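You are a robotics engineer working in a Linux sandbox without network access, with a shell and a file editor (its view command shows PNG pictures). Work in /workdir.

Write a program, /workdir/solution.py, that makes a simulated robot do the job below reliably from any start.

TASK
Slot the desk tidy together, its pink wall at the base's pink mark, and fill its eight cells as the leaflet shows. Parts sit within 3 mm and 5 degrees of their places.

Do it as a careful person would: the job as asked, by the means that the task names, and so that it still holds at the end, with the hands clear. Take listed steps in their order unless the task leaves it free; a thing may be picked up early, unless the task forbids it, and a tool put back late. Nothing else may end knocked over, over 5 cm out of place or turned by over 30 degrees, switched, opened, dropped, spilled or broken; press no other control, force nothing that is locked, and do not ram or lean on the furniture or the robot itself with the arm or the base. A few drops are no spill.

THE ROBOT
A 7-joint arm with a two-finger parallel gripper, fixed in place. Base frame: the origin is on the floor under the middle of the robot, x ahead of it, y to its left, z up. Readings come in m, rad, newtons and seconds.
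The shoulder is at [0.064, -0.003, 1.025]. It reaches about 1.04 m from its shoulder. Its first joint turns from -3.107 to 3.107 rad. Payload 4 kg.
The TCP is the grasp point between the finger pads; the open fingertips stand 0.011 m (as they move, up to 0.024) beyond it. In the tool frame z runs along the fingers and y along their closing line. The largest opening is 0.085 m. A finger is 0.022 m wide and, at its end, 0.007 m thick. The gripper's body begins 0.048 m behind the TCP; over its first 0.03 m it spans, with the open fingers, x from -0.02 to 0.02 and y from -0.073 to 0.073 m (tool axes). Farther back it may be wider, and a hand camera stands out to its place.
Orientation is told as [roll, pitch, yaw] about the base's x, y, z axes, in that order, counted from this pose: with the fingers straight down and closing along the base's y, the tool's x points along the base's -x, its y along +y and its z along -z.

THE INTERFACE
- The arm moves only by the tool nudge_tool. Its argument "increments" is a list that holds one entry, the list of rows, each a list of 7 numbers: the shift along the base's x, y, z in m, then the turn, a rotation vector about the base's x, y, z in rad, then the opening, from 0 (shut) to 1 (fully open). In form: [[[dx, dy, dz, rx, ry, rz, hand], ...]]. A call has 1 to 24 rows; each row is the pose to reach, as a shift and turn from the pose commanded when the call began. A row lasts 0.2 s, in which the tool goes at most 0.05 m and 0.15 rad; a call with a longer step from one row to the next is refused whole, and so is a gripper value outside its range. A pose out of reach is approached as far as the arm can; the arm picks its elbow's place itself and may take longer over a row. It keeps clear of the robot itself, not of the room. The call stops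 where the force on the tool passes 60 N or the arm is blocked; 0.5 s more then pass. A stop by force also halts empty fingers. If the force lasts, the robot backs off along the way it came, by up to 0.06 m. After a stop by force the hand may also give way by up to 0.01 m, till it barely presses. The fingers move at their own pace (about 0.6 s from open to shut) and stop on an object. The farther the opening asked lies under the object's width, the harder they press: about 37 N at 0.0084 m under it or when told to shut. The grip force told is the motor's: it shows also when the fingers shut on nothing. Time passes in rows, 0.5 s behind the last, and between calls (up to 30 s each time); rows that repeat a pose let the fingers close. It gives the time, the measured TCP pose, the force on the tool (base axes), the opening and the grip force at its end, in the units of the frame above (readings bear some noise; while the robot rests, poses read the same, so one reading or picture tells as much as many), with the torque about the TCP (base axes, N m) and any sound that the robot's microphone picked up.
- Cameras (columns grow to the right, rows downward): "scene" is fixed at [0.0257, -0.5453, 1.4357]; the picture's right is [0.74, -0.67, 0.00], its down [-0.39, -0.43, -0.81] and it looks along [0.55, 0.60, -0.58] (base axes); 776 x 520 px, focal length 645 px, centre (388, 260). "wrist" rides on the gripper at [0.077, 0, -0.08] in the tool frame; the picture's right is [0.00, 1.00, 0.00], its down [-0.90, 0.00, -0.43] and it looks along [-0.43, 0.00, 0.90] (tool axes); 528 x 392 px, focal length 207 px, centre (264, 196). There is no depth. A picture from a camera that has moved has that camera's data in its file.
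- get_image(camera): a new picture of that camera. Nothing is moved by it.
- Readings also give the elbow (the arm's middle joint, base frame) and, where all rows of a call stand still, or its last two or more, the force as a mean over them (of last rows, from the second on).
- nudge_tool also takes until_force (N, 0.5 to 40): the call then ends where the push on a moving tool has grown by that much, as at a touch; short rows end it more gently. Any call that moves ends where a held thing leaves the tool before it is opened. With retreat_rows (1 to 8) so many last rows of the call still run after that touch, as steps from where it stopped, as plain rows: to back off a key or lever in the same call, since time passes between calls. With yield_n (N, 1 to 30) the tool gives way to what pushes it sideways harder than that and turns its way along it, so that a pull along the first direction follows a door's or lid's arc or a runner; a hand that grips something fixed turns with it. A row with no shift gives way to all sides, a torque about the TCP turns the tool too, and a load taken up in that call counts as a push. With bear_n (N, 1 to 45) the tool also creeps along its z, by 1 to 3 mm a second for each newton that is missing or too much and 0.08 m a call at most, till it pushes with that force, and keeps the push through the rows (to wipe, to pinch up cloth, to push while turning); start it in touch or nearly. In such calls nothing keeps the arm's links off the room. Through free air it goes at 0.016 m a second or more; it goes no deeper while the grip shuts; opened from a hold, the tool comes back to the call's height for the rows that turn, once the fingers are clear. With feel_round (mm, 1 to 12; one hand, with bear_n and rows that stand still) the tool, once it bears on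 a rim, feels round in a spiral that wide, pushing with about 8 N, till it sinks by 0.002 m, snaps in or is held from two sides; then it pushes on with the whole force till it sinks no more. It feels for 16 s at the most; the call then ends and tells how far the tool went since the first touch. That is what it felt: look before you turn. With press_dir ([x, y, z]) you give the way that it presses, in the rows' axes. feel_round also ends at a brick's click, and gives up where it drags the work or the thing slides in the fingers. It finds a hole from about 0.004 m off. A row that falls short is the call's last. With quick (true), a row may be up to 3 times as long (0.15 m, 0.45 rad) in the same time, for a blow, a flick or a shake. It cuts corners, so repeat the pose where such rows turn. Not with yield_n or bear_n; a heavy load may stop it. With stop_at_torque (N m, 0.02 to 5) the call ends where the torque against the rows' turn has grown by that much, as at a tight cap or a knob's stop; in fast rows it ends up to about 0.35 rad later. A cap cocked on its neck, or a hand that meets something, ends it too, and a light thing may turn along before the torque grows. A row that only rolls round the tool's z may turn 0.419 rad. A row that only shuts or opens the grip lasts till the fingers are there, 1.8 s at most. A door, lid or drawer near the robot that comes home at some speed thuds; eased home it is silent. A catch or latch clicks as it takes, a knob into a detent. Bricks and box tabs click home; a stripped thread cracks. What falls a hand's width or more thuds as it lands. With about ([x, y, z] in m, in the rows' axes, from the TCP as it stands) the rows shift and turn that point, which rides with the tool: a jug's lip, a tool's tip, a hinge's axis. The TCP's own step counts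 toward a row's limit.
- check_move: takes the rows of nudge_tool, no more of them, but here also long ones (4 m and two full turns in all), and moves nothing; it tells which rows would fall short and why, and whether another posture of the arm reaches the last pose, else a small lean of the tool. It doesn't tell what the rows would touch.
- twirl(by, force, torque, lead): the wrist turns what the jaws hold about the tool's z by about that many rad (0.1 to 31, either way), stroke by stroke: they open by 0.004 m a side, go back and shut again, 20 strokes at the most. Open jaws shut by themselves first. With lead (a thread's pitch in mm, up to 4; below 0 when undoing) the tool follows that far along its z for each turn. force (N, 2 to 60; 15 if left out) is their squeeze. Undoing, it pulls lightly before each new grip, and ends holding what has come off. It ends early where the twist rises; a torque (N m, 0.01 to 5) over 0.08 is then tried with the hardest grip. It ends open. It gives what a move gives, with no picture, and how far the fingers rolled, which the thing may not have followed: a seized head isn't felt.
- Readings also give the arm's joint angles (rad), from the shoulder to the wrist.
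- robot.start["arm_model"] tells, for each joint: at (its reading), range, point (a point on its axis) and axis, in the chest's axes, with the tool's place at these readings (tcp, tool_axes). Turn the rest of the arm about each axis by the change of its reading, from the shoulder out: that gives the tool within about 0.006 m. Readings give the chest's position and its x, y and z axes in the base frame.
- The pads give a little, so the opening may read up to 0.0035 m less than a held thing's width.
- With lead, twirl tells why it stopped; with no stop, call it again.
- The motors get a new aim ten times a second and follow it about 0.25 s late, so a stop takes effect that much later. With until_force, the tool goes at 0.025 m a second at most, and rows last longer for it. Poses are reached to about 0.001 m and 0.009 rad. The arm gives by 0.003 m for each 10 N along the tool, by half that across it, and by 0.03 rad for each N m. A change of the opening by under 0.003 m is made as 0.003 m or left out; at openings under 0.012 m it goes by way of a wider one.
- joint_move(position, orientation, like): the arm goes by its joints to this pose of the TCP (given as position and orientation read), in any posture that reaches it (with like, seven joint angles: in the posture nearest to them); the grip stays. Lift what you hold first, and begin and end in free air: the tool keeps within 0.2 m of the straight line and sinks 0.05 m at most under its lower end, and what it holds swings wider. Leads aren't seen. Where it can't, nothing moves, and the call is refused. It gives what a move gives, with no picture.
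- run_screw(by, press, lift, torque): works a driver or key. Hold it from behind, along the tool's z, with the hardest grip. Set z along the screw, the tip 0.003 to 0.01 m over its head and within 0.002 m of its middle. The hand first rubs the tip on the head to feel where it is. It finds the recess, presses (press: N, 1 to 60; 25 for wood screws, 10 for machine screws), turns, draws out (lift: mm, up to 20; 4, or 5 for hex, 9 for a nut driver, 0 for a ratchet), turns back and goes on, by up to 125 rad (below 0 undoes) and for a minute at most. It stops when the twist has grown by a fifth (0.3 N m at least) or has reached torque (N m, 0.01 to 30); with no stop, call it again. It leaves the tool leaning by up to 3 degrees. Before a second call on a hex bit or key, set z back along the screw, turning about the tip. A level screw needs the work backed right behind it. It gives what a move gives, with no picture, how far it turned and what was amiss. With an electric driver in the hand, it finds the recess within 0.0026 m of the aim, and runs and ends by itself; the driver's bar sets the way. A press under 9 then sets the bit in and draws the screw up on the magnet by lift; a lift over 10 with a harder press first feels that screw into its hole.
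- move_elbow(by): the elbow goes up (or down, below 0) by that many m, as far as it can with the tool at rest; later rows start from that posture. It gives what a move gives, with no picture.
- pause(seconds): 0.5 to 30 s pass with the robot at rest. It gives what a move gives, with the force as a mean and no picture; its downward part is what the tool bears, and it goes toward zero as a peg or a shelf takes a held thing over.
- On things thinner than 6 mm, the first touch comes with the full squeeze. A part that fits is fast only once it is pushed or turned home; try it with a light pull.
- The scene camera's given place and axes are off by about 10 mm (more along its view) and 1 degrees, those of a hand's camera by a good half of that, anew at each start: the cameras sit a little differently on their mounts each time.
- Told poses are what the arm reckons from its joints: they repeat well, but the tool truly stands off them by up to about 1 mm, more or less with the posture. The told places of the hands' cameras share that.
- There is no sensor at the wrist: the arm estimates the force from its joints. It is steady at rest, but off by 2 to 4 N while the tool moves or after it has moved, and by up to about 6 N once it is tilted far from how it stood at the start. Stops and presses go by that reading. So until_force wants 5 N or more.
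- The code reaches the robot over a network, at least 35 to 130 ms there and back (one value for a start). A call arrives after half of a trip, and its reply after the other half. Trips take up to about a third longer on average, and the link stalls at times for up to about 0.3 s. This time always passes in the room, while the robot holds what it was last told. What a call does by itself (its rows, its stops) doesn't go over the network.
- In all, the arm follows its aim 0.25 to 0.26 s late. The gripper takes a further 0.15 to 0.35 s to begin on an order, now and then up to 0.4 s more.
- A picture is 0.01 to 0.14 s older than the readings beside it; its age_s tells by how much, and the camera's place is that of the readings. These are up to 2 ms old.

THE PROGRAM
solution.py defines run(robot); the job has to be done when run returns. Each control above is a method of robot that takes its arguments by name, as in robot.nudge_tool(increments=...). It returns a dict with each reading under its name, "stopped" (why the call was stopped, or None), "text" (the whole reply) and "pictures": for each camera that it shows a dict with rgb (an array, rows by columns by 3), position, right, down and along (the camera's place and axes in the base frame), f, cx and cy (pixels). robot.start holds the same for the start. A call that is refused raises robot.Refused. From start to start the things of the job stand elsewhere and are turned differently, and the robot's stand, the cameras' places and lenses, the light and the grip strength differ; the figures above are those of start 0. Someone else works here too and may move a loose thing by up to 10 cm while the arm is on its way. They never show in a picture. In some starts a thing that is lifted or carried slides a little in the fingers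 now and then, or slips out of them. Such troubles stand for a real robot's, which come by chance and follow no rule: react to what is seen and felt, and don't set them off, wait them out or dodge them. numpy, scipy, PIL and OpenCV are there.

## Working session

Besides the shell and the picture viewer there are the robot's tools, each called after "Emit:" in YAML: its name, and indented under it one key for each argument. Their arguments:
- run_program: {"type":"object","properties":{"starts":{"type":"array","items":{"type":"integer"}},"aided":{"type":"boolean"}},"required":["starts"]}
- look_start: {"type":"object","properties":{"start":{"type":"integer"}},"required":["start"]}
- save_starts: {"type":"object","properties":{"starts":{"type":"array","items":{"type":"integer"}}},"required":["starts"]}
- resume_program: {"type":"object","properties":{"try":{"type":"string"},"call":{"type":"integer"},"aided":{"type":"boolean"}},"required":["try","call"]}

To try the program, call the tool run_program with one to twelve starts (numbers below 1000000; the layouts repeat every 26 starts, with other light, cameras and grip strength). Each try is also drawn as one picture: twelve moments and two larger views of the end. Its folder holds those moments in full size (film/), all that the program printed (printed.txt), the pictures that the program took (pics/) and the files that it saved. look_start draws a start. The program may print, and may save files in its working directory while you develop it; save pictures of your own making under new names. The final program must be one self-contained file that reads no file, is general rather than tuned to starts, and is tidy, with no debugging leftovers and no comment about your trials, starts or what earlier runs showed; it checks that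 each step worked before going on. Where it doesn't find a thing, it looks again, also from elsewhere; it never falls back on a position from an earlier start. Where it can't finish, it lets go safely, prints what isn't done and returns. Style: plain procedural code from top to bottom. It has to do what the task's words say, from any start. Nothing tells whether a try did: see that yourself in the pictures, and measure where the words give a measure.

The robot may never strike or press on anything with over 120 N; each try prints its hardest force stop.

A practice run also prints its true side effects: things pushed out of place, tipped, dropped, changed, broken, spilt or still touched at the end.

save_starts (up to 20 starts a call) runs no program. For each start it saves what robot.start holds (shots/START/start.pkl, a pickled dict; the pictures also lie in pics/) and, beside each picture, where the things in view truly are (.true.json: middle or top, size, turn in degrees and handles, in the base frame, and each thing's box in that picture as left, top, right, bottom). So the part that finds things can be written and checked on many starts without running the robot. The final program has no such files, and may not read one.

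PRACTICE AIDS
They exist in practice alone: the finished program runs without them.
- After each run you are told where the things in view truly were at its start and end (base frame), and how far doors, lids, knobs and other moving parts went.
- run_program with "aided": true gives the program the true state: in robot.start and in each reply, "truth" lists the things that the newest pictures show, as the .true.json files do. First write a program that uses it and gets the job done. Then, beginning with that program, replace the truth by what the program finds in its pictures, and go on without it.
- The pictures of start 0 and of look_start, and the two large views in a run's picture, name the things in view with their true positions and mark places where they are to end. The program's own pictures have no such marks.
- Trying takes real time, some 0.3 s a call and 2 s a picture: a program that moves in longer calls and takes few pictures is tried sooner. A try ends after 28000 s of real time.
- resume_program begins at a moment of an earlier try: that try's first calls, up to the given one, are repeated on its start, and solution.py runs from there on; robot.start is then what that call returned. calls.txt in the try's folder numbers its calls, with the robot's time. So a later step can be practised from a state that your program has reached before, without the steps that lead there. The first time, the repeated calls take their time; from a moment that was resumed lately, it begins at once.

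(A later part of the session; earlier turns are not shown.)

Emit:
run_program:
  starts: [104,105,108,109,112,114,116,117]
  aided: true

```text
start 104: the program ran to its end; ended at 51 s after 33 calls; force stops 0; side effects: none; picture: runs/011_start104/film.png
truly, at the start (base frame, m): long pink wall middle [0.66, 0.445, 0.77], turned -90.0 degrees; long yellow wall middle [0.71, 0.445, 0.776], turned -90.0 degrees; long teal wall middle [0.76, 0.445, 0.782], turned -90.0 degrees; white cross wall middle [0.71, -0.025, 0.779], turned -90.0 degrees; white cross wall middle [0.71, -0.075, 0.779], turned -90.0 degrees; white cross wall middle [0.71, -0.125, 0.779], turned -90.0 degrees; white cross wall middle [0.71, -0.175, 0.779], turned -90.0 degrees; white cross wall middle [0.71, -0.225, 0.779], turned -90.0 degrees; green glue bottle middle [0.502, -0.096, 0.803], turned -174.0 degrees; orange crayon box middle [0.612, 0.441, 0.796], turned -40.0 degrees; purple glitter tube middle [0.48, 0.489, 0.796], turned 120.0 degrees; blue chalk box middle [0.572, -0.343, 0.758], turned 86.0 degrees; red poster paint pot middle [0.508, -0.186, 0.782], turned 123.0 degrees; black clip box middle [0.614, -0.134, 0.782], turned -11.0 degrees; yellow poster paint pot middle [0.413, 0.331, 0.758], turned -85.0 degrees; teal glue stick middle [0.616, 0.368, 0.787], turned 123.0 degrees
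truly, at the end (base frame, m): long pink wall middle [0.66, 0.445, 0.77], turned -90.0 degrees; long yellow wall middle [0.71, 0.445, 0.776], turned -90.0 degrees; long teal wall middle [0.76, 0.445, 0.782], turned -90.0 degrees; white cross wall middle [0.71, -0.025, 0.779], turned -90.0 degrees; white cross wall middle [0.71, -0.075, 0.779], turned -90.0 degrees; white cross wall middle [0.71, -0.125, 0.779], turned -90.0 degrees; green glue bottle middle [0.502, -0.096, 0.803], turned -174.0 degrees; orange crayon box middle [0.612, 0.441, 0.796], turned -40.0 degrees; purple glitter tube middle [0.48, 0.489, 0.796], turned 120.0 degrees; blue chalk box middle [0.572, -0.343, 0.758], turned 86.0 degrees; red poster paint pot middle [0.508, -0.186, 0.782], turned 123.0 degrees; black clip box middle [0.614, -0.134, 0.782], turned -11.0 degrees; yellow poster paint pot middle [0.413, 0.331, 0.758], turned -85.0 degrees; teal glue stick middle [0.616, 0.368, 0.787], turned 123.0 degrees; desk tidy base middle [0.635, 0.16, 0.753], turned -90.0 degrees; desk tidy board middle [0.635, 0.16, 0.754], turned -90.0 degrees

start 105: the program ran to its end; ended at 48 s after 33 calls; force stops 0; side effects: none; picture: runs/011_start105/film.png
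truly, at the start (base frame, m): long pink wall middle [0.66, 0.345, 0.77], turned -90.0 degrees; long yellow wall middle [0.71, 0.345, 0.776], turned -90.0 degrees; long teal wall middle [0.76, 0.345, 0.782], turned -90.0 degrees; white cross wall middle [0.71, -0.125, 0.779], turned -90.0 degrees; white cross wall middle [0.71, -0.175, 0.779], turned -90.0 degrees; white cross wall middle [0.71, -0.225, 0.779], turned -90.0 degrees; white cross wall middle [0.71, -0.275, 0.779], turned -90.0 degrees; white cross wall middle [0.71, -0.325, 0.779], turned -90.0 degrees; green glue bottle middle [0.609, -0.103, 0.803], turned -179.0 degrees; orange crayon box middle [0.568, 0.348, 0.796], turned -26.0 degrees; purple glitter tube middle [0.607, 0.286, 0.796], turned 73.0 degrees; blue chalk box middle [0.645, -0.403, 0.787], turned -74.0 degrees; red poster paint pot middle [0.507, -0.199, 0.782], turned 177.0 degrees; black clip box middle [0.443, -0.087, 0.776], turned 33.0 degrees; yellow poster paint pot middle [0.408, 0.333, 0.758], turned -83.0 degrees; teal glue stick middle [0.596, 0.405, 0.787], turned 102.0 degrees
truly, at the end (base frame, m): long pink wall middle [0.66, 0.345, 0.77], turned -90.0 degrees; long yellow wall middle [0.71, 0.345, 0.776], turned -90.0 degrees; long teal wall middle [0.76, 0.345, 0.782], turned -90.0 degrees; white cross wall middle [0.71, -0.125, 0.779], turned -90.0 degrees; white cross wall middle [0.71, -0.175, 0.779], turned -90.0 degrees; white cross wall middle [0.71, -0.225, 0.779], turned -90.0 degrees; white cross wall middle [0.71, -0.275, 0.779], turned -90.0 degrees; white cross wall middle [0.71, -0.325, 0.779], turned -90.0 degrees; green glue bottle middle [0.609, -0.103, 0.803], turned -179.0 degrees; orange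 crayon box middle [0.568, 0.348, 0.796], turned -26.0 degrees; purple glitter tube middle [0.607, 0.286, 0.796], turned 73.0 degrees; blue chalk box middle [0.645, -0.403, 0.787], turned -74.0 degrees; yellow poster paint pot middle [0.408, 0.333, 0.758], turned -83.0 degrees; teal glue stick middle [0.596, 0.405, 0.787], turned 102.0 degrees; desk tidy base middle [0.635, 0.06, 0.753], turned -90.0 degrees; desk tidy board middle [0.635, 0.06, 0.754], turned -90.0 degrees

start 108: the program ran to its end; ended at 49 s after 33 calls; force stops 0; side effects: none; picture: runs/011_start108/film.png
truly, at the start (base frame, m): long pink wall middle [0.56, 0.445, 0.77], turned -90.0 degrees; long yellow wall middle [0.61, 0.445, 0.776], turned -90.0 degrees; long teal wall middle [0.66, 0.445, 0.782], turned -90.0 degrees; white cross wall middle [0.61, -0.025, 0.779], turned -90.0 degrees; white cross wall middle [0.61, -0.075, 0.779], turned -90.0 degrees; white cross wall middle [0.61, -0.125, 0.779], turned -90.0 degrees; white cross wall middle [0.61, -0.175, 0.779], turned -90.0 degrees; white cross wall middle [0.61, -0.225, 0.779], turned -90.0 degrees; green glue bottle middle [0.477, -0.04, 0.803], turned 144.0 degrees; orange crayon box middle [0.459, 0.521, 0.796], turned 73.0 degrees; purple glitter tube middle [0.33, 0.444, 0.79], turned -143.0 degrees; blue chalk box middle [0.47, -0.248, 0.793], turned -95.0 degrees; red poster paint pot middle [0.382, -0.061, 0.782], turned 143.0 degrees; black clip box middle [0.343, 0.03, 0.776], turned -177.0 degrees; yellow poster paint pot middle [0.308, 0.505, 0.758], turned 91.0 degrees; teal glue stick middle [0.308, 0.316, 0.756], turned 89.0 degrees
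truly, at the end (base frame, m): long pink wall middle [0.56, 0.445, 0.77], turned -90.0 degrees; long yellow wall middle [0.61, 0.445, 0.776], turned -90.0 degrees; long teal wall middle [0.66, 0.445, 0.782], turned -90.0 degrees; white cross wall middle [0.61, -0.025, 0.779], turned -90.0 degrees; white cross wall middle [0.61, -0.075, 0.779], turned -90.0 degrees; white cross wall middle [0.61, -0.125, 0.779], turned -90.0 degrees; white cross wall middle [0.61, -0.175, 0.779], turned -90.0 degrees; white cross wall middle [0.61, -0.225, 0.779], turned -90.0 degrees; green glue bottle middle [0.477, -0.04, 0.803], turned 144.0 degrees; orange crayon box middle [0.459, 0.521, 0.796], turned 73.0 degrees; purple glitter tube middle [0.33, 0.444, 0.79], turned -143.0 degrees; blue chalk box middle [0.47, -0.248, 0.793], turned -95.0 degrees; red poster paint pot middle [0.382, -0.061, 0.782], turned 143.0 degrees; black clip box middle [0.343, 0.03, 0.776], turned -177.0 degrees; yellow poster paint pot middle [0.308, 0.505, 0.758], turned 91.0 degrees; teal glue stick middle [0.308, 0.316, 0.756], turned 89.0 degrees

start 109: the program ran to its end; ended at 49 s after 33 calls; force stops 0; side effects: none; picture: runs/011_start109/film.png
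truly, at the start (base frame, m): long pink wall middle [0.56, 0.295, 0.77], turned -90.0 degrees; long yellow wall middle [0.61, 0.295, 0.776], turned -90.0 degrees; long teal wall middle [0.66, 0.295, 0.782], turned -90.0 degrees; white cross wall middle [0.61, -0.175, 0.779], turned -90.0 degrees; white cross wall middle [0.61, -0.225, 0.779], turned -90.0 degrees; white cross wall middle [0.61, -0.275, 0.779], turned -90.0 degrees; white cross wall middle [0.61, -0.325, 0.779], turned -90.0 degrees; white cross wall middle [0.61, -0.375, 0.779], turned -90.0 degrees; green glue bottle middle [0.286, -0.202, 0.758], turned 93.0 degrees; orange crayon box middle [0.494, 0.244, 0.796], turned 7.0 degrees; purple glitter tube middle [0.32, 0.344, 0.79], turned -22.0 degrees; blue chalk box middle [0.502, -0.478, 0.787], turned -83.0 degrees; red poster paint pot middle [0.461, -0.15, 0.782], turned -143.0 degrees; black clip box middle [0.346, -0.125, 0.776], turned 19.0 degrees; yellow poster paint pot middle [0.33, 0.182, 0.776], turned -113.0 degrees; teal glue stick middle [0.421, 0.323, 0.787], turned 164.0 degrees
truly, at the end (base frame, m): long pink wall middle [0.56, 0.295, 0.77], turned -90.0 degrees; long yellow wall middle [0.61, 0.295, 0.776], turned -90.0 degrees; long teal wall middle [0.66, 0.295, 0.782], turned -90.0 degrees; white cross wall middle [0.61, -0.175, 0.779], turned -90.0 degrees; white cross wall middle [0.61, -0.225, 0.779], turned -90.0 degrees; white cross wall middle [0.61, -0.275, 0.779], turned -90.0 degrees; white cross wall middle [0.61, -0.325, 0.779], turned -90.0 degrees; white cross wall middle [0.61, -0.375, 0.779], turned -90.0 degrees; green glue bottle middle [0.286, -0.202, 0.758], turned 93.0 degrees; orange crayon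 box middle [0.494, 0.244, 0.796], turned 7.0 degrees; purple glitter tube middle [0.32, 0.344, 0.79], turned -22.0 degrees; blue chalk box middle [0.502, -0.478, 0.787], turned -83.0 degrees; red poster paint pot middle [0.461, -0.15, 0.782], turned -143.0 degrees; black clip box middle [0.346, -0.125, 0.776], turned 19.0 degrees; yellow poster paint pot middle [0.33, 0.182, 0.776], turned -113.0 degrees; teal glue stick middle [0.421, 0.323, 0.787], turned 164.0 degrees

start 112: the program ran to its end; ended at 52 s after 33 calls; force stops 0; side effects: none; picture: runs/011_start112/film.png
truly, at the start (base frame, m): long pink wall middle [0.66, 0.445, 0.77], turned -90.0 degrees; long yellow wall middle [0.71, 0.445, 0.776], turned -90.0 degrees; long teal wall middle [0.76, 0.445, 0.782], turned -90.0 degrees; white cross wall middle [0.71, -0.025, 0.779], turned -90.0 degrees; white cross wall middle [0.71, -0.075, 0.779], turned -90.0 degrees; white cross wall middle [0.71, -0.125, 0.779], turned -90.0 degrees; white cross wall middle [0.71, -0.175, 0.779], turned -90.0 degrees; white cross wall middle [0.71, -0.225, 0.779], turned -90.0 degrees; green glue bottle middle [0.612, -0.124, 0.803], turned -113.0 degrees; orange crayon box middle [0.584, 0.416, 0.796], turned -136.0 degrees; purple glitter tube middle [0.488, 0.444, 0.796], turned 114.0 degrees; blue chalk box middle [0.591, -0.319, 0.787], turned -5.0 degrees; red poster paint pot middle [0.416, 0.082, 0.758], turned 86.0 degrees; black clip box middle [0.461, -0.025, 0.78], turned -141.0 degrees; yellow poster paint pot middle [0.597, 0.343, 0.782], turned 68.0 degrees; teal glue stick middle [0.445, 0.544, 0.781], turned -133.0 degrees
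truly, at the end (base frame, m): long pink wall middle [0.66, 0.445, 0.77], turned -90.0 degrees; long yellow wall middle [0.71, 0.445, 0.776], turned -90.0 degrees; long teal wall middle [0.76, 0.445, 0.782], turned -90.0 degrees; white cross wall middle [0.71, -0.025, 0.779], turned -90.0 degrees; white cross wall middle [0.71, -0.075, 0.779], turned -90.0 degrees; white cross wall middle [0.71, -0.125, 0.779], turned -90.0 degrees; white cross wall middle [0.71, -0.175, 0.779], turned -90.0 degrees; white cross wall middle [0.71, -0.225, 0.779], turned -90.0 degrees; green glue bottle middle [0.612, -0.124, 0.803], turned -113.0 degrees; orange crayon box middle [0.584, 0.416, 0.796], turned -136.0 degrees; blue chalk box middle [0.591, -0.319, 0.787], turned -5.0 degrees; red poster paint pot middle [0.416, 0.082, 0.758], turned 86.0 degrees; black clip box middle [0.461, -0.025, 0.78], turned -141.0 degrees; yellow poster paint pot middle [0.597, 0.343, 0.782], turned 68.0 degrees; teal glue stick middle [0.445, 0.544, 0.781], turned -133.0 degrees; desk tidy base middle [0.635, 0.16, 0.753], turned -90.0 degrees

start 114: the program ran to its end; ended at 52 s after 33 calls; force stops 0; side effects: none; picture: runs/011_start114/film.png
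truly, at the start (base frame, m): long pink wall middle [0.66, 0.345, 0.77], turned -90.0 degrees; long yellow wall middle [0.71, 0.345, 0.776], turned -90.0 degrees; long teal wall middle [0.76, 0.345, 0.782], turned -90.0 degrees; white cross wall middle [0.71, -0.125, 0.779], turned -90.0 degrees; white cross wall middle [0.71, -0.175, 0.779], turned -90.0 degrees; white cross wall middle [0.71, -0.225, 0.779], turned -90.0 degrees; white cross wall middle [0.71, -0.275, 0.779], turned -90.0 degrees; white cross wall middle [0.71, -0.325, 0.779], turned -90.0 degrees; green glue bottle middle [0.585, -0.197, 0.803], turned 178.0 degrees; orange crayon box middle [0.498, 0.424, 0.796], turned -153.0 degrees; purple glitter tube middle [0.482, 0.339, 0.796], turned -78.0 degrees; blue chalk box middle [0.614, -0.309, 0.793], turned -164.0 degrees; red poster paint pot middle [0.599, -0.104, 0.782], turned 77.0 degrees; black clip box middle [0.466, -0.183, 0.781], turned -138.0 degrees; yellow poster paint pot middle [0.621, 0.238, 0.782], turned -4.0 degrees; teal glue stick middle [0.426, 0.244, 0.781], turned 176.0 degrees
truly, at the end (base frame, m): long pink wall middle [0.66, 0.345, 0.77], turned -90.0 degrees; long yellow wall middle [0.71, 0.345, 0.776], turned -90.0 degrees; long teal wall middle [0.76, 0.345, 0.782], turned -90.0 degrees; white cross wall middle [0.71, -0.125, 0.779], turned -90.0 degrees; white cross wall middle [0.71, -0.175, 0.779], turned -90.0 degrees; white cross wall middle [0.71, -0.225, 0.779], turned -90.0 degrees; white cross wall middle [0.71, -0.275, 0.779], turned -90.0 degrees; white cross wall middle [0.71, -0.325, 0.779], turned -90.0 degrees; green glue bottle middle [0.585, -0.197, 0.803], turned 178.0 degrees; orange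 crayon box middle [0.498, 0.424, 0.796], turned -153.0 degrees; purple glitter tube middle [0.482, 0.339, 0.796], turned -78.0 degrees; blue chalk box middle [0.614, -0.309, 0.793], turned -164.0 degrees; red poster paint pot middle [0.599, -0.104, 0.782], turned 77.0 degrees; black clip box middle [0.466, -0.183, 0.781], turned -138.0 degrees; yellow poster paint pot middle [0.621, 0.238, 0.782], turned -4.0 degrees; teal glue stick middle [0.426, 0.244, 0.781], turned 176.0 degrees

start 116: the program ran to its end; ended at 48 s after 33 calls; force stops 0; side effects: none; picture: runs/011_start116/film.png
truly, at the start (base frame, m): long pink wall middle [0.61, 0.345, 0.77], turned -90.0 degrees; long yellow wall middle [0.66, 0.345, 0.776], turned -90.0 degrees; long teal wall middle [0.71, 0.345, 0.782], turned -90.0 degrees; white cross wall middle [0.66, -0.125, 0.779], turned -90.0 degrees; white cross wall middle [0.66, -0.175, 0.779], turned -90.0 degrees; white cross wall middle [0.66, -0.225, 0.779], turned -90.0 degrees; white cross wall middle [0.66, -0.275, 0.779], turned -90.0 degrees; white cross wall middle [0.66, -0.325, 0.779], turned -90.0 degrees; green glue bottle middle [0.391, -0.096, 0.797], turned -25.0 degrees; orange crayon box middle [0.355, 0.258, 0.758], turned -103.0 degrees; purple glitter tube middle [0.427, 0.356, 0.796], turned -95.0 degrees; blue chalk box middle [0.357, -0.319, 0.758], turned -169.0 degrees; red poster paint pot middle [0.442, -0.023, 0.782], turned -87.0 degrees; black clip box middle [0.433, -0.18, 0.782], turned 170.0 degrees; yellow poster paint pot middle [0.534, 0.293, 0.782], turned 21.0 degrees; teal glue stick middle [0.477, 0.219, 0.787], turned -166.0 degrees
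truly, at the end (base frame, m): long pink wall middle [0.61, 0.345, 0.77], turned -90.0 degrees; long yellow wall middle [0.66, 0.345, 0.776], turned -90.0 degrees; long teal wall middle [0.71, 0.345, 0.782], turned -90.0 degrees; white cross wall middle [0.66, -0.125, 0.779], turned -90.0 degrees; white cross wall middle [0.66, -0.175, 0.779], turned -90.0 degrees; white cross wall middle [0.66, -0.225, 0.779], turned -90.0 degrees; white cross wall middle [0.66, -0.275, 0.779], turned -90.0 degrees; white cross wall middle [0.66, -0.325, 0.779], turned -90.0 degrees; green glue bottle middle [0.391, -0.096, 0.797], turned -25.0 degrees; orange crayon box middle [0.355, 0.258, 0.758], turned -103.0 degrees; purple glitter tube middle [0.427, 0.356, 0.796], turned -95.0 degrees; blue chalk box middle [0.357, -0.319, 0.758], turned -169.0 degrees; red poster paint pot middle [0.442, -0.023, 0.782], turned -87.0 degrees; black clip box middle [0.433, -0.18, 0.782], turned 170.0 degrees; yellow poster paint pot middle [0.534, 0.293, 0.782], turned 21.0 degrees; teal glue stick middle [0.477, 0.219, 0.787], turned -166.0 degrees

start 117: the program ran to its end; ended at 52 s after 33 calls; force stops 0; side effects: none; picture: runs/011_start117/film.png
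truly, at the start (base frame, m): long pink wall middle [0.61, 0.395, 0.77], turned -90.0 degrees; long yellow wall middle [0.66, 0.395, 0.776], turned -90.0 degrees; long teal wall middle [0.71, 0.395, 0.782], turned -90.0 degrees; white cross wall middle [0.66, -0.075, 0.779], turned -90.0 degrees; white cross wall middle [0.66, -0.125, 0.779], turned -90.0 degrees; white cross wall middle [0.66, -0.175, 0.779], turned -90.0 degrees; white cross wall middle [0.66, -0.225, 0.779], turned -90.0 degrees; white cross wall middle [0.66, -0.275, 0.779], turned -90.0 degrees; green glue bottle middle [0.529, -0.206, 0.803], turned 36.0 degrees; orange crayon box middle [0.484, 0.313, 0.796], turned 85.0 degrees; purple glitter tube middle [0.369, 0.402, 0.758], turned 88.0 degrees; blue chalk box middle [0.439, -0.243, 0.793], turned 32.0 degrees; red poster paint pot middle [0.562, -0.075, 0.782], turned 117.0 degrees; black clip box middle [0.439, -0.093, 0.782], turned 171.0 degrees; yellow poster paint pot middle [0.553, 0.269, 0.782], turned -54.0 degrees; teal glue stick middle [0.371, 0.307, 0.781], turned 15.0 degrees
truly, at the end (base frame, m): long pink wall middle [0.61, 0.395, 0.77], turned -90.0 degrees; long yellow wall middle [0.66, 0.395, 0.776], turned -90.0 degrees; long teal wall middle [0.71, 0.395, 0.782], turned -90.0 degrees; white cross wall middle [0.66, -0.075, 0.779], turned -90.0 degrees; white cross wall middle [0.66, -0.125, 0.779], turned -90.0 degrees; white cross wall middle [0.66, -0.175, 0.779], turned -90.0 degrees; white cross wall middle [0.66, -0.225, 0.779], turned -90.0 degrees; white cross wall middle [0.66, -0.275, 0.779], turned -90.0 degrees; green glue bottle middle [0.529, -0.206, 0.803], turned 36.0 degrees; orange crayon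 box middle [0.484, 0.313, 0.796], turned 85.0 degrees; purple glitter tube middle [0.369, 0.402, 0.758], turned 88.0 degrees; blue chalk box middle [0.439, -0.243, 0.793], turned 32.0 degrees; red poster paint pot middle [0.562, -0.075, 0.782], turned 117.0 degrees; black clip box middle [0.439, -0.093, 0.782], turned 171.0 degrees; yellow poster paint pot middle [0.553, 0.269, 0.782], turned -54.0 degrees; teal glue stick middle [0.371, 0.307, 0.781], turned 15.0 degrees
```

```bash
ls /workdir/runs
```

```text
003_start17
004_start0
005_start20
006_start0
007_start0
008_start20
009_start20
010_start21
011_start104
011_start105
011_start108
011_start109
011_start112
011_start114
011_start116
011_start117
```

```bash
cd /workdir && ls && cat exp_lib.py && cat cal2.py && cat mont.py && ls runs
```

```text
cal0.py
cal1.py
cal2.py
exp_lib.py
leaf.py
mont.py
pics
rect.py
runs
shots
solution.py
start0
v
import numpy as np, pickle, time
from scipy.spatial.transform import Rotation as Rot
R0=np.diag([-1.,1,-1])
np.set_printoptions(suppress=True,precision=4,linewidth=170)
def Rof(rpy): return Rot.from_euler('xyz',rpy).as_matrix()@R0
def tool(yaw,lean=0,side=0): return Rot.from_euler('z',yaw,degrees=True).as_matrix()@Rot.from_euler('yx',[lean,side],degrees=True).as_matrix()@R0
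class A:
    def __init__(s,robot):
        s.robot=robot; s.r=robot.start; s.hand=float(np.clip(s.r['grip_width']/0.085,0,1)) if s.r['grasp_force']<5 else 0.; s.log=[]
    @property
    def p(s): return np.array(s.r['position'])
    @property
    def R(s): return Rof(s.r['orientation'])
    def show(s,tag):
        r=s.r; print(tag,r['position'],r['orientation'],'F',r['contact_force'],'T',r['ft_torque'],'w',r['grip_width'],r['grasp_force'],'t',r['clock'],r['stopped'],[l for l in r['text'].split('\n') if l.split(':')[0] not in r and not l.startswith('joints allow')])
    def rows(s,rows,tag='rows',**kw):
        s.r=s.robot.nudge_tool(increments=[[[float(x) for x in r] for r in rows]],**kw); s.show(tag)
    def rel(s,d,rv=(0,0,0),hand=None,step=0.04,hold=0,tag='rel',**kw):
        if hand is not None: s.hand=hand
        d=np.array(d,float);rv=np.array(rv,float)
        n=int(max(1,np.ceil(np.linalg.norm(d)/step),np.ceil(np.linalg.norm(rv)/0.14)))
        rows=[[*(d*k/n),*(rv*k/n),s.hand] for k in range(1,n+1)]; rows+=[rows[-1]]*min(hold,24-n)
        s.rows(rows,tag,**kw)
    def go(s,p,R=None,fine=0,**kw):
        R=s.R if R is None else R
        for i in range(1+fine):
            s.rel(np.array(p)-s.p,Rot.from_matrix(R@s.R.T).as_rotvec(),tag='go' if i==0 else ' fine',**kw)
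    def grip(s,h): s.rel([0,0,0],hand=h,hold=3,tag='grip')
    def pic(s,c='wrist'):
        r=s.robot.get_image(camera=c); s.log.append((c,r['pictures'][c],dict((k,v) for k,v in s.r.items() if k!='pictures'),r.get('truth')))
        s.truth=r.get('truth'); return r
    def tr(s,*names):
        T=s.truth['things'] if isinstance(s.truth,dict) else s.truth
        for t in T:
            if any(n in t['name'] for n in names): print('   TRUE',t['name'],t['centre'],t['yaw'],t['tilt'],t['foot_top_z'])
    def save(s): pickle.dump(s.log,open('log.pkl','wb'))
OUT=[]
def out(*a): OUT.append(' '.join(str(x) for x in a)); open('o.txt','w').write('\n'.join(OUT))
def things(a,name):
    T=a.r['truth']; T=T['things'] if isinstance(T,dict) else T
    return [(t['centre'],t['yaw'],t['tilt'],t['foot_top_z']) for t in T if name in t['name']]
def err(a,p,R): return np.round((a.p-p)*1000,1),np.round(Rot.from_matrix(a.R@R.T).as_rotvec()*1000)
def extra(a): return [l for l in a.r['text'].split('\n') if l.split(':')[0] not in a.r and not l.startswith('joints allow')]
import pickle,numpy as np,cv2
from scipy.spatial.transform import Rotation as Rot
from scipy.optimize import least_squares
from scipy.ndimage import map_coordinates
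np.set_printoptions(suppress=True,precision=5,linewidth=170)
src=open('cal0.py').read()
exec(src[src.index('def segs'):src.index('x=np.r_')])
L=pickle.load(open('runs/007_start0/log.pkl','rb'))
V=[l for l in L if l[0]=='wrist'][2:16]
R0=np.diag([-1.,1,-1])
a=np.radians(25.5); MR=np.array([[0,1,0],[-np.cos(a),0,-np.sin(a)],[-np.sin(a),0,np.cos(a)]]).T; MP=np.array([0.077,0,-0.0787])
def pose(v,mode):
    c,p,r,t=v
    Rc=np.array([p['right'],p['down'],p['along']]).T; U,_,Vt=np.linalg.svd(Rc); Rc=U@Vt
    if mode==0: R=Rc@MR.T; return p['position']-R@MP,R
    if mode==1: R=Rc@MR.T; return np.array(r['position']),R
    return np.array(r['position']),Rot.from_euler('xyz',r['orientation']).as_matrix()@R0
def proj(P,X,cal):
    o=P[0]+P[1]@(MP+cal[:3]); Rc=P[1]@MR@Rot.from_rotvec(cal[3:6]).as_matrix()
    Y=(X-o)@Rc
    return Y[:,:2]/Y[:,2:]*207.1+[263.5,195.5]
g=np.array([0.048,0.072,0.0065,0.0248,0.1358,0.2394]); A,D=segs(g)
def measure(v,P,x,k):
    p=v[1]
    u=proj(P,world(x,A),x[4:10]); d=proj(P,world(x,A+D*1e-4),x[4:10])-u; d/=np.linalg.norm(d,axis=1,keepdims=True); nn=np.c_[d[:,1],-d[:,0]]
    ts=np.arange(-k-1,k+1.01,0.25); Q=u[:,None]+ts[None,:,None]*nn[:,None]
    I=map_coordinates(p['rgb'][...,0].astype(float),[Q[...,1],Q[...,0]],order=1,mode='nearest')
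    G=np.abs(I[:,8:]-I[:,:-8]); j=G.argmax(1); gm=G.max(1)
    w=np.clip(G-0.7*gm[:,None],0,None); w*=np.abs(np.arange(G.shape[1])[None]-j[:,None])<=6
    off=(w*ts[4:-4]).sum(1)/(w.sum(1)+1e-9)
    ok=(gm>12)&(j>0)&(j<G.shape[1]-1)&(u[:,1]<212)&(u[:,1]>3)&(u[:,0]>3)&(u[:,0]<524)
    return ok,u+off[:,None]*nn,nn
for mode in (0,1,2):
  for sub,free in ((range(14),range(10)),(range(10),[0,1,2,4,5,6,7,8,9]),([1,5,9],[0,1,2,4,5,6,7,8,9])):
    free=list(free)
    x=np.r_[0.6345,0.16,0,0.761,0.003,0.002,-0.005,-0.008,0.004,-0.007]
    for k in (6,4,3,2,2):
        O=[(pose(V[i],mode),)+measure(V[i],pose(V[i],mode),x,k) for i in sub]
        def f(y):
            z=x.copy(); z[free]=y
            return np.concatenate([((proj(P,world(z,A),z[4:10])-q)*n).sum(1)[ok] for P,ok,q,n in O])
        s=least_squares(f,x[free],loss='soft_l1',f_scale=0.5,x_scale=1e-3); x[free]=s.x
    print(mode,x,np.abs(s.fun).mean(),len(s.fun))
    if len(sub)==14 and mode<2:
      for i in sub:
        P=pose(V[i],mode); ok,q,n=measure(V[i],P,x,3)
        def f(y):
            z=x.copy(); z[:4]+=y
            return ((proj(P,world(z,A),z[4:10])-q)*n).sum(1)[ok]
        s=least_squares(f,np.zeros(4),loss='soft_l1',f_scale=0.3,x_scale=1e-3); print('   ',np.round(s.x*1000,2),round(np.abs(s.fun).mean(),2),ok.sum(),V[i][2]['orientation'])
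Sc=[l for l in L if l[0]=='scene']
T=[]
for v,pl in ((Sc[1],1),(Sc[3],0)):
    c,p,r,t=v; R=Rot.from_euler('xyz',r['orientation']).as_matrix()@R0
    u,w=np.meshgrid(np.arange(-.11,.13,.0004),np.arange(-.22,.04,.0004)); X=np.zeros(u.shape+(3,)); X[...,pl]=u; X[...,2]=w
    Dd=X@R.T+r['position']-p['position']; z=Dd@p['along']
    im=cv2.remap(p['rgb'],(p['cx']+p['f']*(Dd@p['right'])/z).astype('f'),(p['cy']+p['f']*(Dd@p['down'])/z).astype('f'),cv2.INTER_CUBIC)
    im=(255*(im/255.)**0.6).astype(np.uint8)
    for k in range(-10,13,2): cv2.line(im,(int((k*.01+.11)/.0004),0),(int((k*.01+.11)/.0004),999),(0,255,255) if k else (255,0,0),1)
    for k in range(-22,4,2): cv2.line(im,(0,int((k*.01+.22)/.0004)),(999,int((k*.01+.22)/.0004)),(0,255,255) if k else (255,0,0),1)
    T.append(im)
cv2.imwrite('v/a.png',np.hstack(T)[...,::-1])
import sys
from PIL import Image, ImageDraw
# mont.py out cols scale files...
out,cols,sc=sys.argv[1],int(sys.argv[2]),float(sys.argv[3]); fs=sys.argv[4:]
ims=[Image.open(f).convert('RGB') for f in fs]
ims=[i.resize((int(i.width*sc),int(i.height*sc)),Image.LANCZOS) for i in ims]
w=max(i.width for i in ims);h=max(i.height for i in ims)
W=Image.new('RGB',(w*cols,h*((len(ims)+cols-1)//cols)))
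for k,(i,f) in enumerate(zip(ims,fs)):
    ImageDraw.Draw(i).text((4,4),f[-22:],fill='cyan'); W.paste(i,((k%cols)*w,(k//cols)*h))
W.save(out)
003_start17
004_start0
005_start20
006_start0
007_start0
008_start20
009_start20
010_start21
011_start104
011_start105
011_start108
011_start109
011_start112
011_start114
011_start116
011_start117
```

View /workdir/start0/pics/000_scene.png

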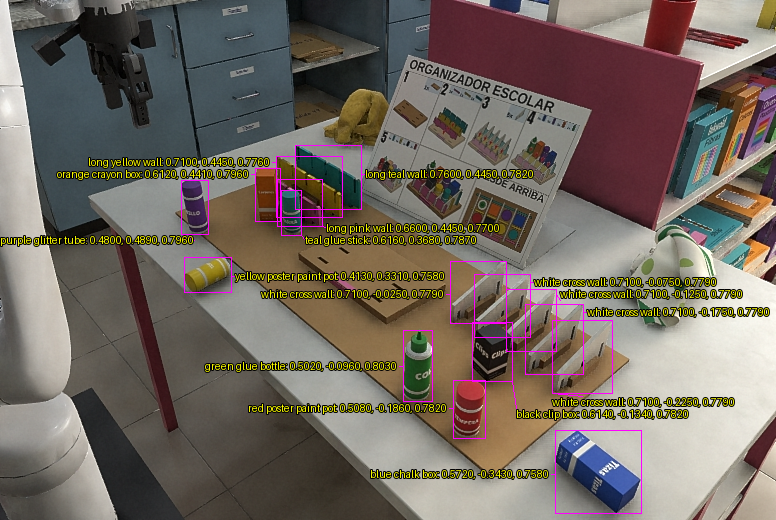

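```bash
cd /workdir && cat solution.py | sed -n '38,200p'; ls runs/011_start104/pics | head -40; python3 mont.py v/m.png 4 0.9 runs/011_start104/pics/*wrist.png
```

```text
def out(*a): OUT.append(' '.join(str(x) for x in a)); open('o.txt','w').write('\n'.join(OUT))
def things(a,name):
    T=a.r['truth']; T=T['things'] if isinstance(T,dict) else T
    return [(t['centre'],t['yaw'],t['tilt'],t['foot_top_z']) for t in T if name in t['name']]
def err(a,p,R): return np.round((a.p-p)*1000,1),np.round(Rot.from_matrix(a.R@R.T).as_rotvec()*1000)
def extra(a): return [l for l in a.r['text'].split('\n') if l.split(':')[0] not in a.r and not l.startswith('joints allow')]
def run(robot):
    a=A(robot); a.show=lambda t:None
    T=robot.start['truth']; T=T['things'] if isinstance(T,dict) else T
    pk=[t for t in T if 'pink wall' in t['name']][0]['centre']; bx,by=pk[0]-0.025,pk[1]-0.285
    a.r=robot.joint_move(position=[0.52,0.1,1.08],orientation=[0,0,np.pi],like=[0.2,0.5,0,1.3,0,1.3,0]); a.pic()
    for dx,dy,z,yaw,lean,side in ((-0.04,0,0.90,180,0,0),(0,-0.02,0.90,100,0,0),(-0.03,0.02,0.90,150,-15,20),(-0.04,-0.03,0.90,200,25,-20),(0,0.02,0.90,260,0,0)):
        a.go([bx+dx,by+dy,z],tool(yaw,lean,side),hold=1); a.pic()
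    for dx,dy,z,yaw,lean in ((-0.03,0.22,1.0,200,15),(-0.16,0.32,1.02,190,0),(-0.15,0.02,1.04,180,0),(-0.16,-0.30,1.02,170,0),(-0.03,-0.24,1.0,170,10)):
        a.go([bx+dx,by+dy,z],tool(yaw,lean),hold=1); a.pic()
    a.go([bx+0.06,by-0.285,0.90],tool(180,15),hold=1,hand=0.2); a.pic()
    a.go([bx+0.04,by+0.24,0.91],tool(250,30),hold=1); a.pic()
    rng=np.random.default_rng(int(abs(robot.start['position'][0])*1e4))
    its=[t for t in T if 'wall' not in t['name'] and 'base' not in t['name']]
    its.sort(key=lambda t:(-(t['tilt']>5),rng.random()))
    a.go([bx-0.05,by,0.93],tool(180,0),hold=1,hand=0.7)
    last=180
    for t in sorted(its[:3],key=lambda t:t['centre'][1]):
        yaw=rng.uniform(100,260)
        a.go([t['centre'][0],t['centre'][1],0.90],tool(yaw,10 if np.hypot(t['centre'][0]-0.06,t['centre'][1])>0.66 else 0),hold=1); a.pic()
    a.save()
000_scene.json
000_scene.png
000_wrist.json
000_wrist.png
003_wrist.json
003_wrist.png
005_wrist.json
005_wrist.png
007_wrist.json
007_wrist.png
010_wrist.json
010_wrist.png
012_wrist.json
012_wrist.png
015_wrist.json
015_wrist.png
017_wrist.json
017_wrist.png
019_wrist.json
019_wrist.png
022_wrist.json
022_wrist.png
024_wrist.json
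024_wrist.png
026_wrist.json
026_wrist.png
029_wrist.json
029_wrist.png
031_wrist.json
031_wrist.png
035_wrist.json
035_wrist.png
038_wrist.json
038_wrist.png
040_wrist.json
040_wrist.png
```

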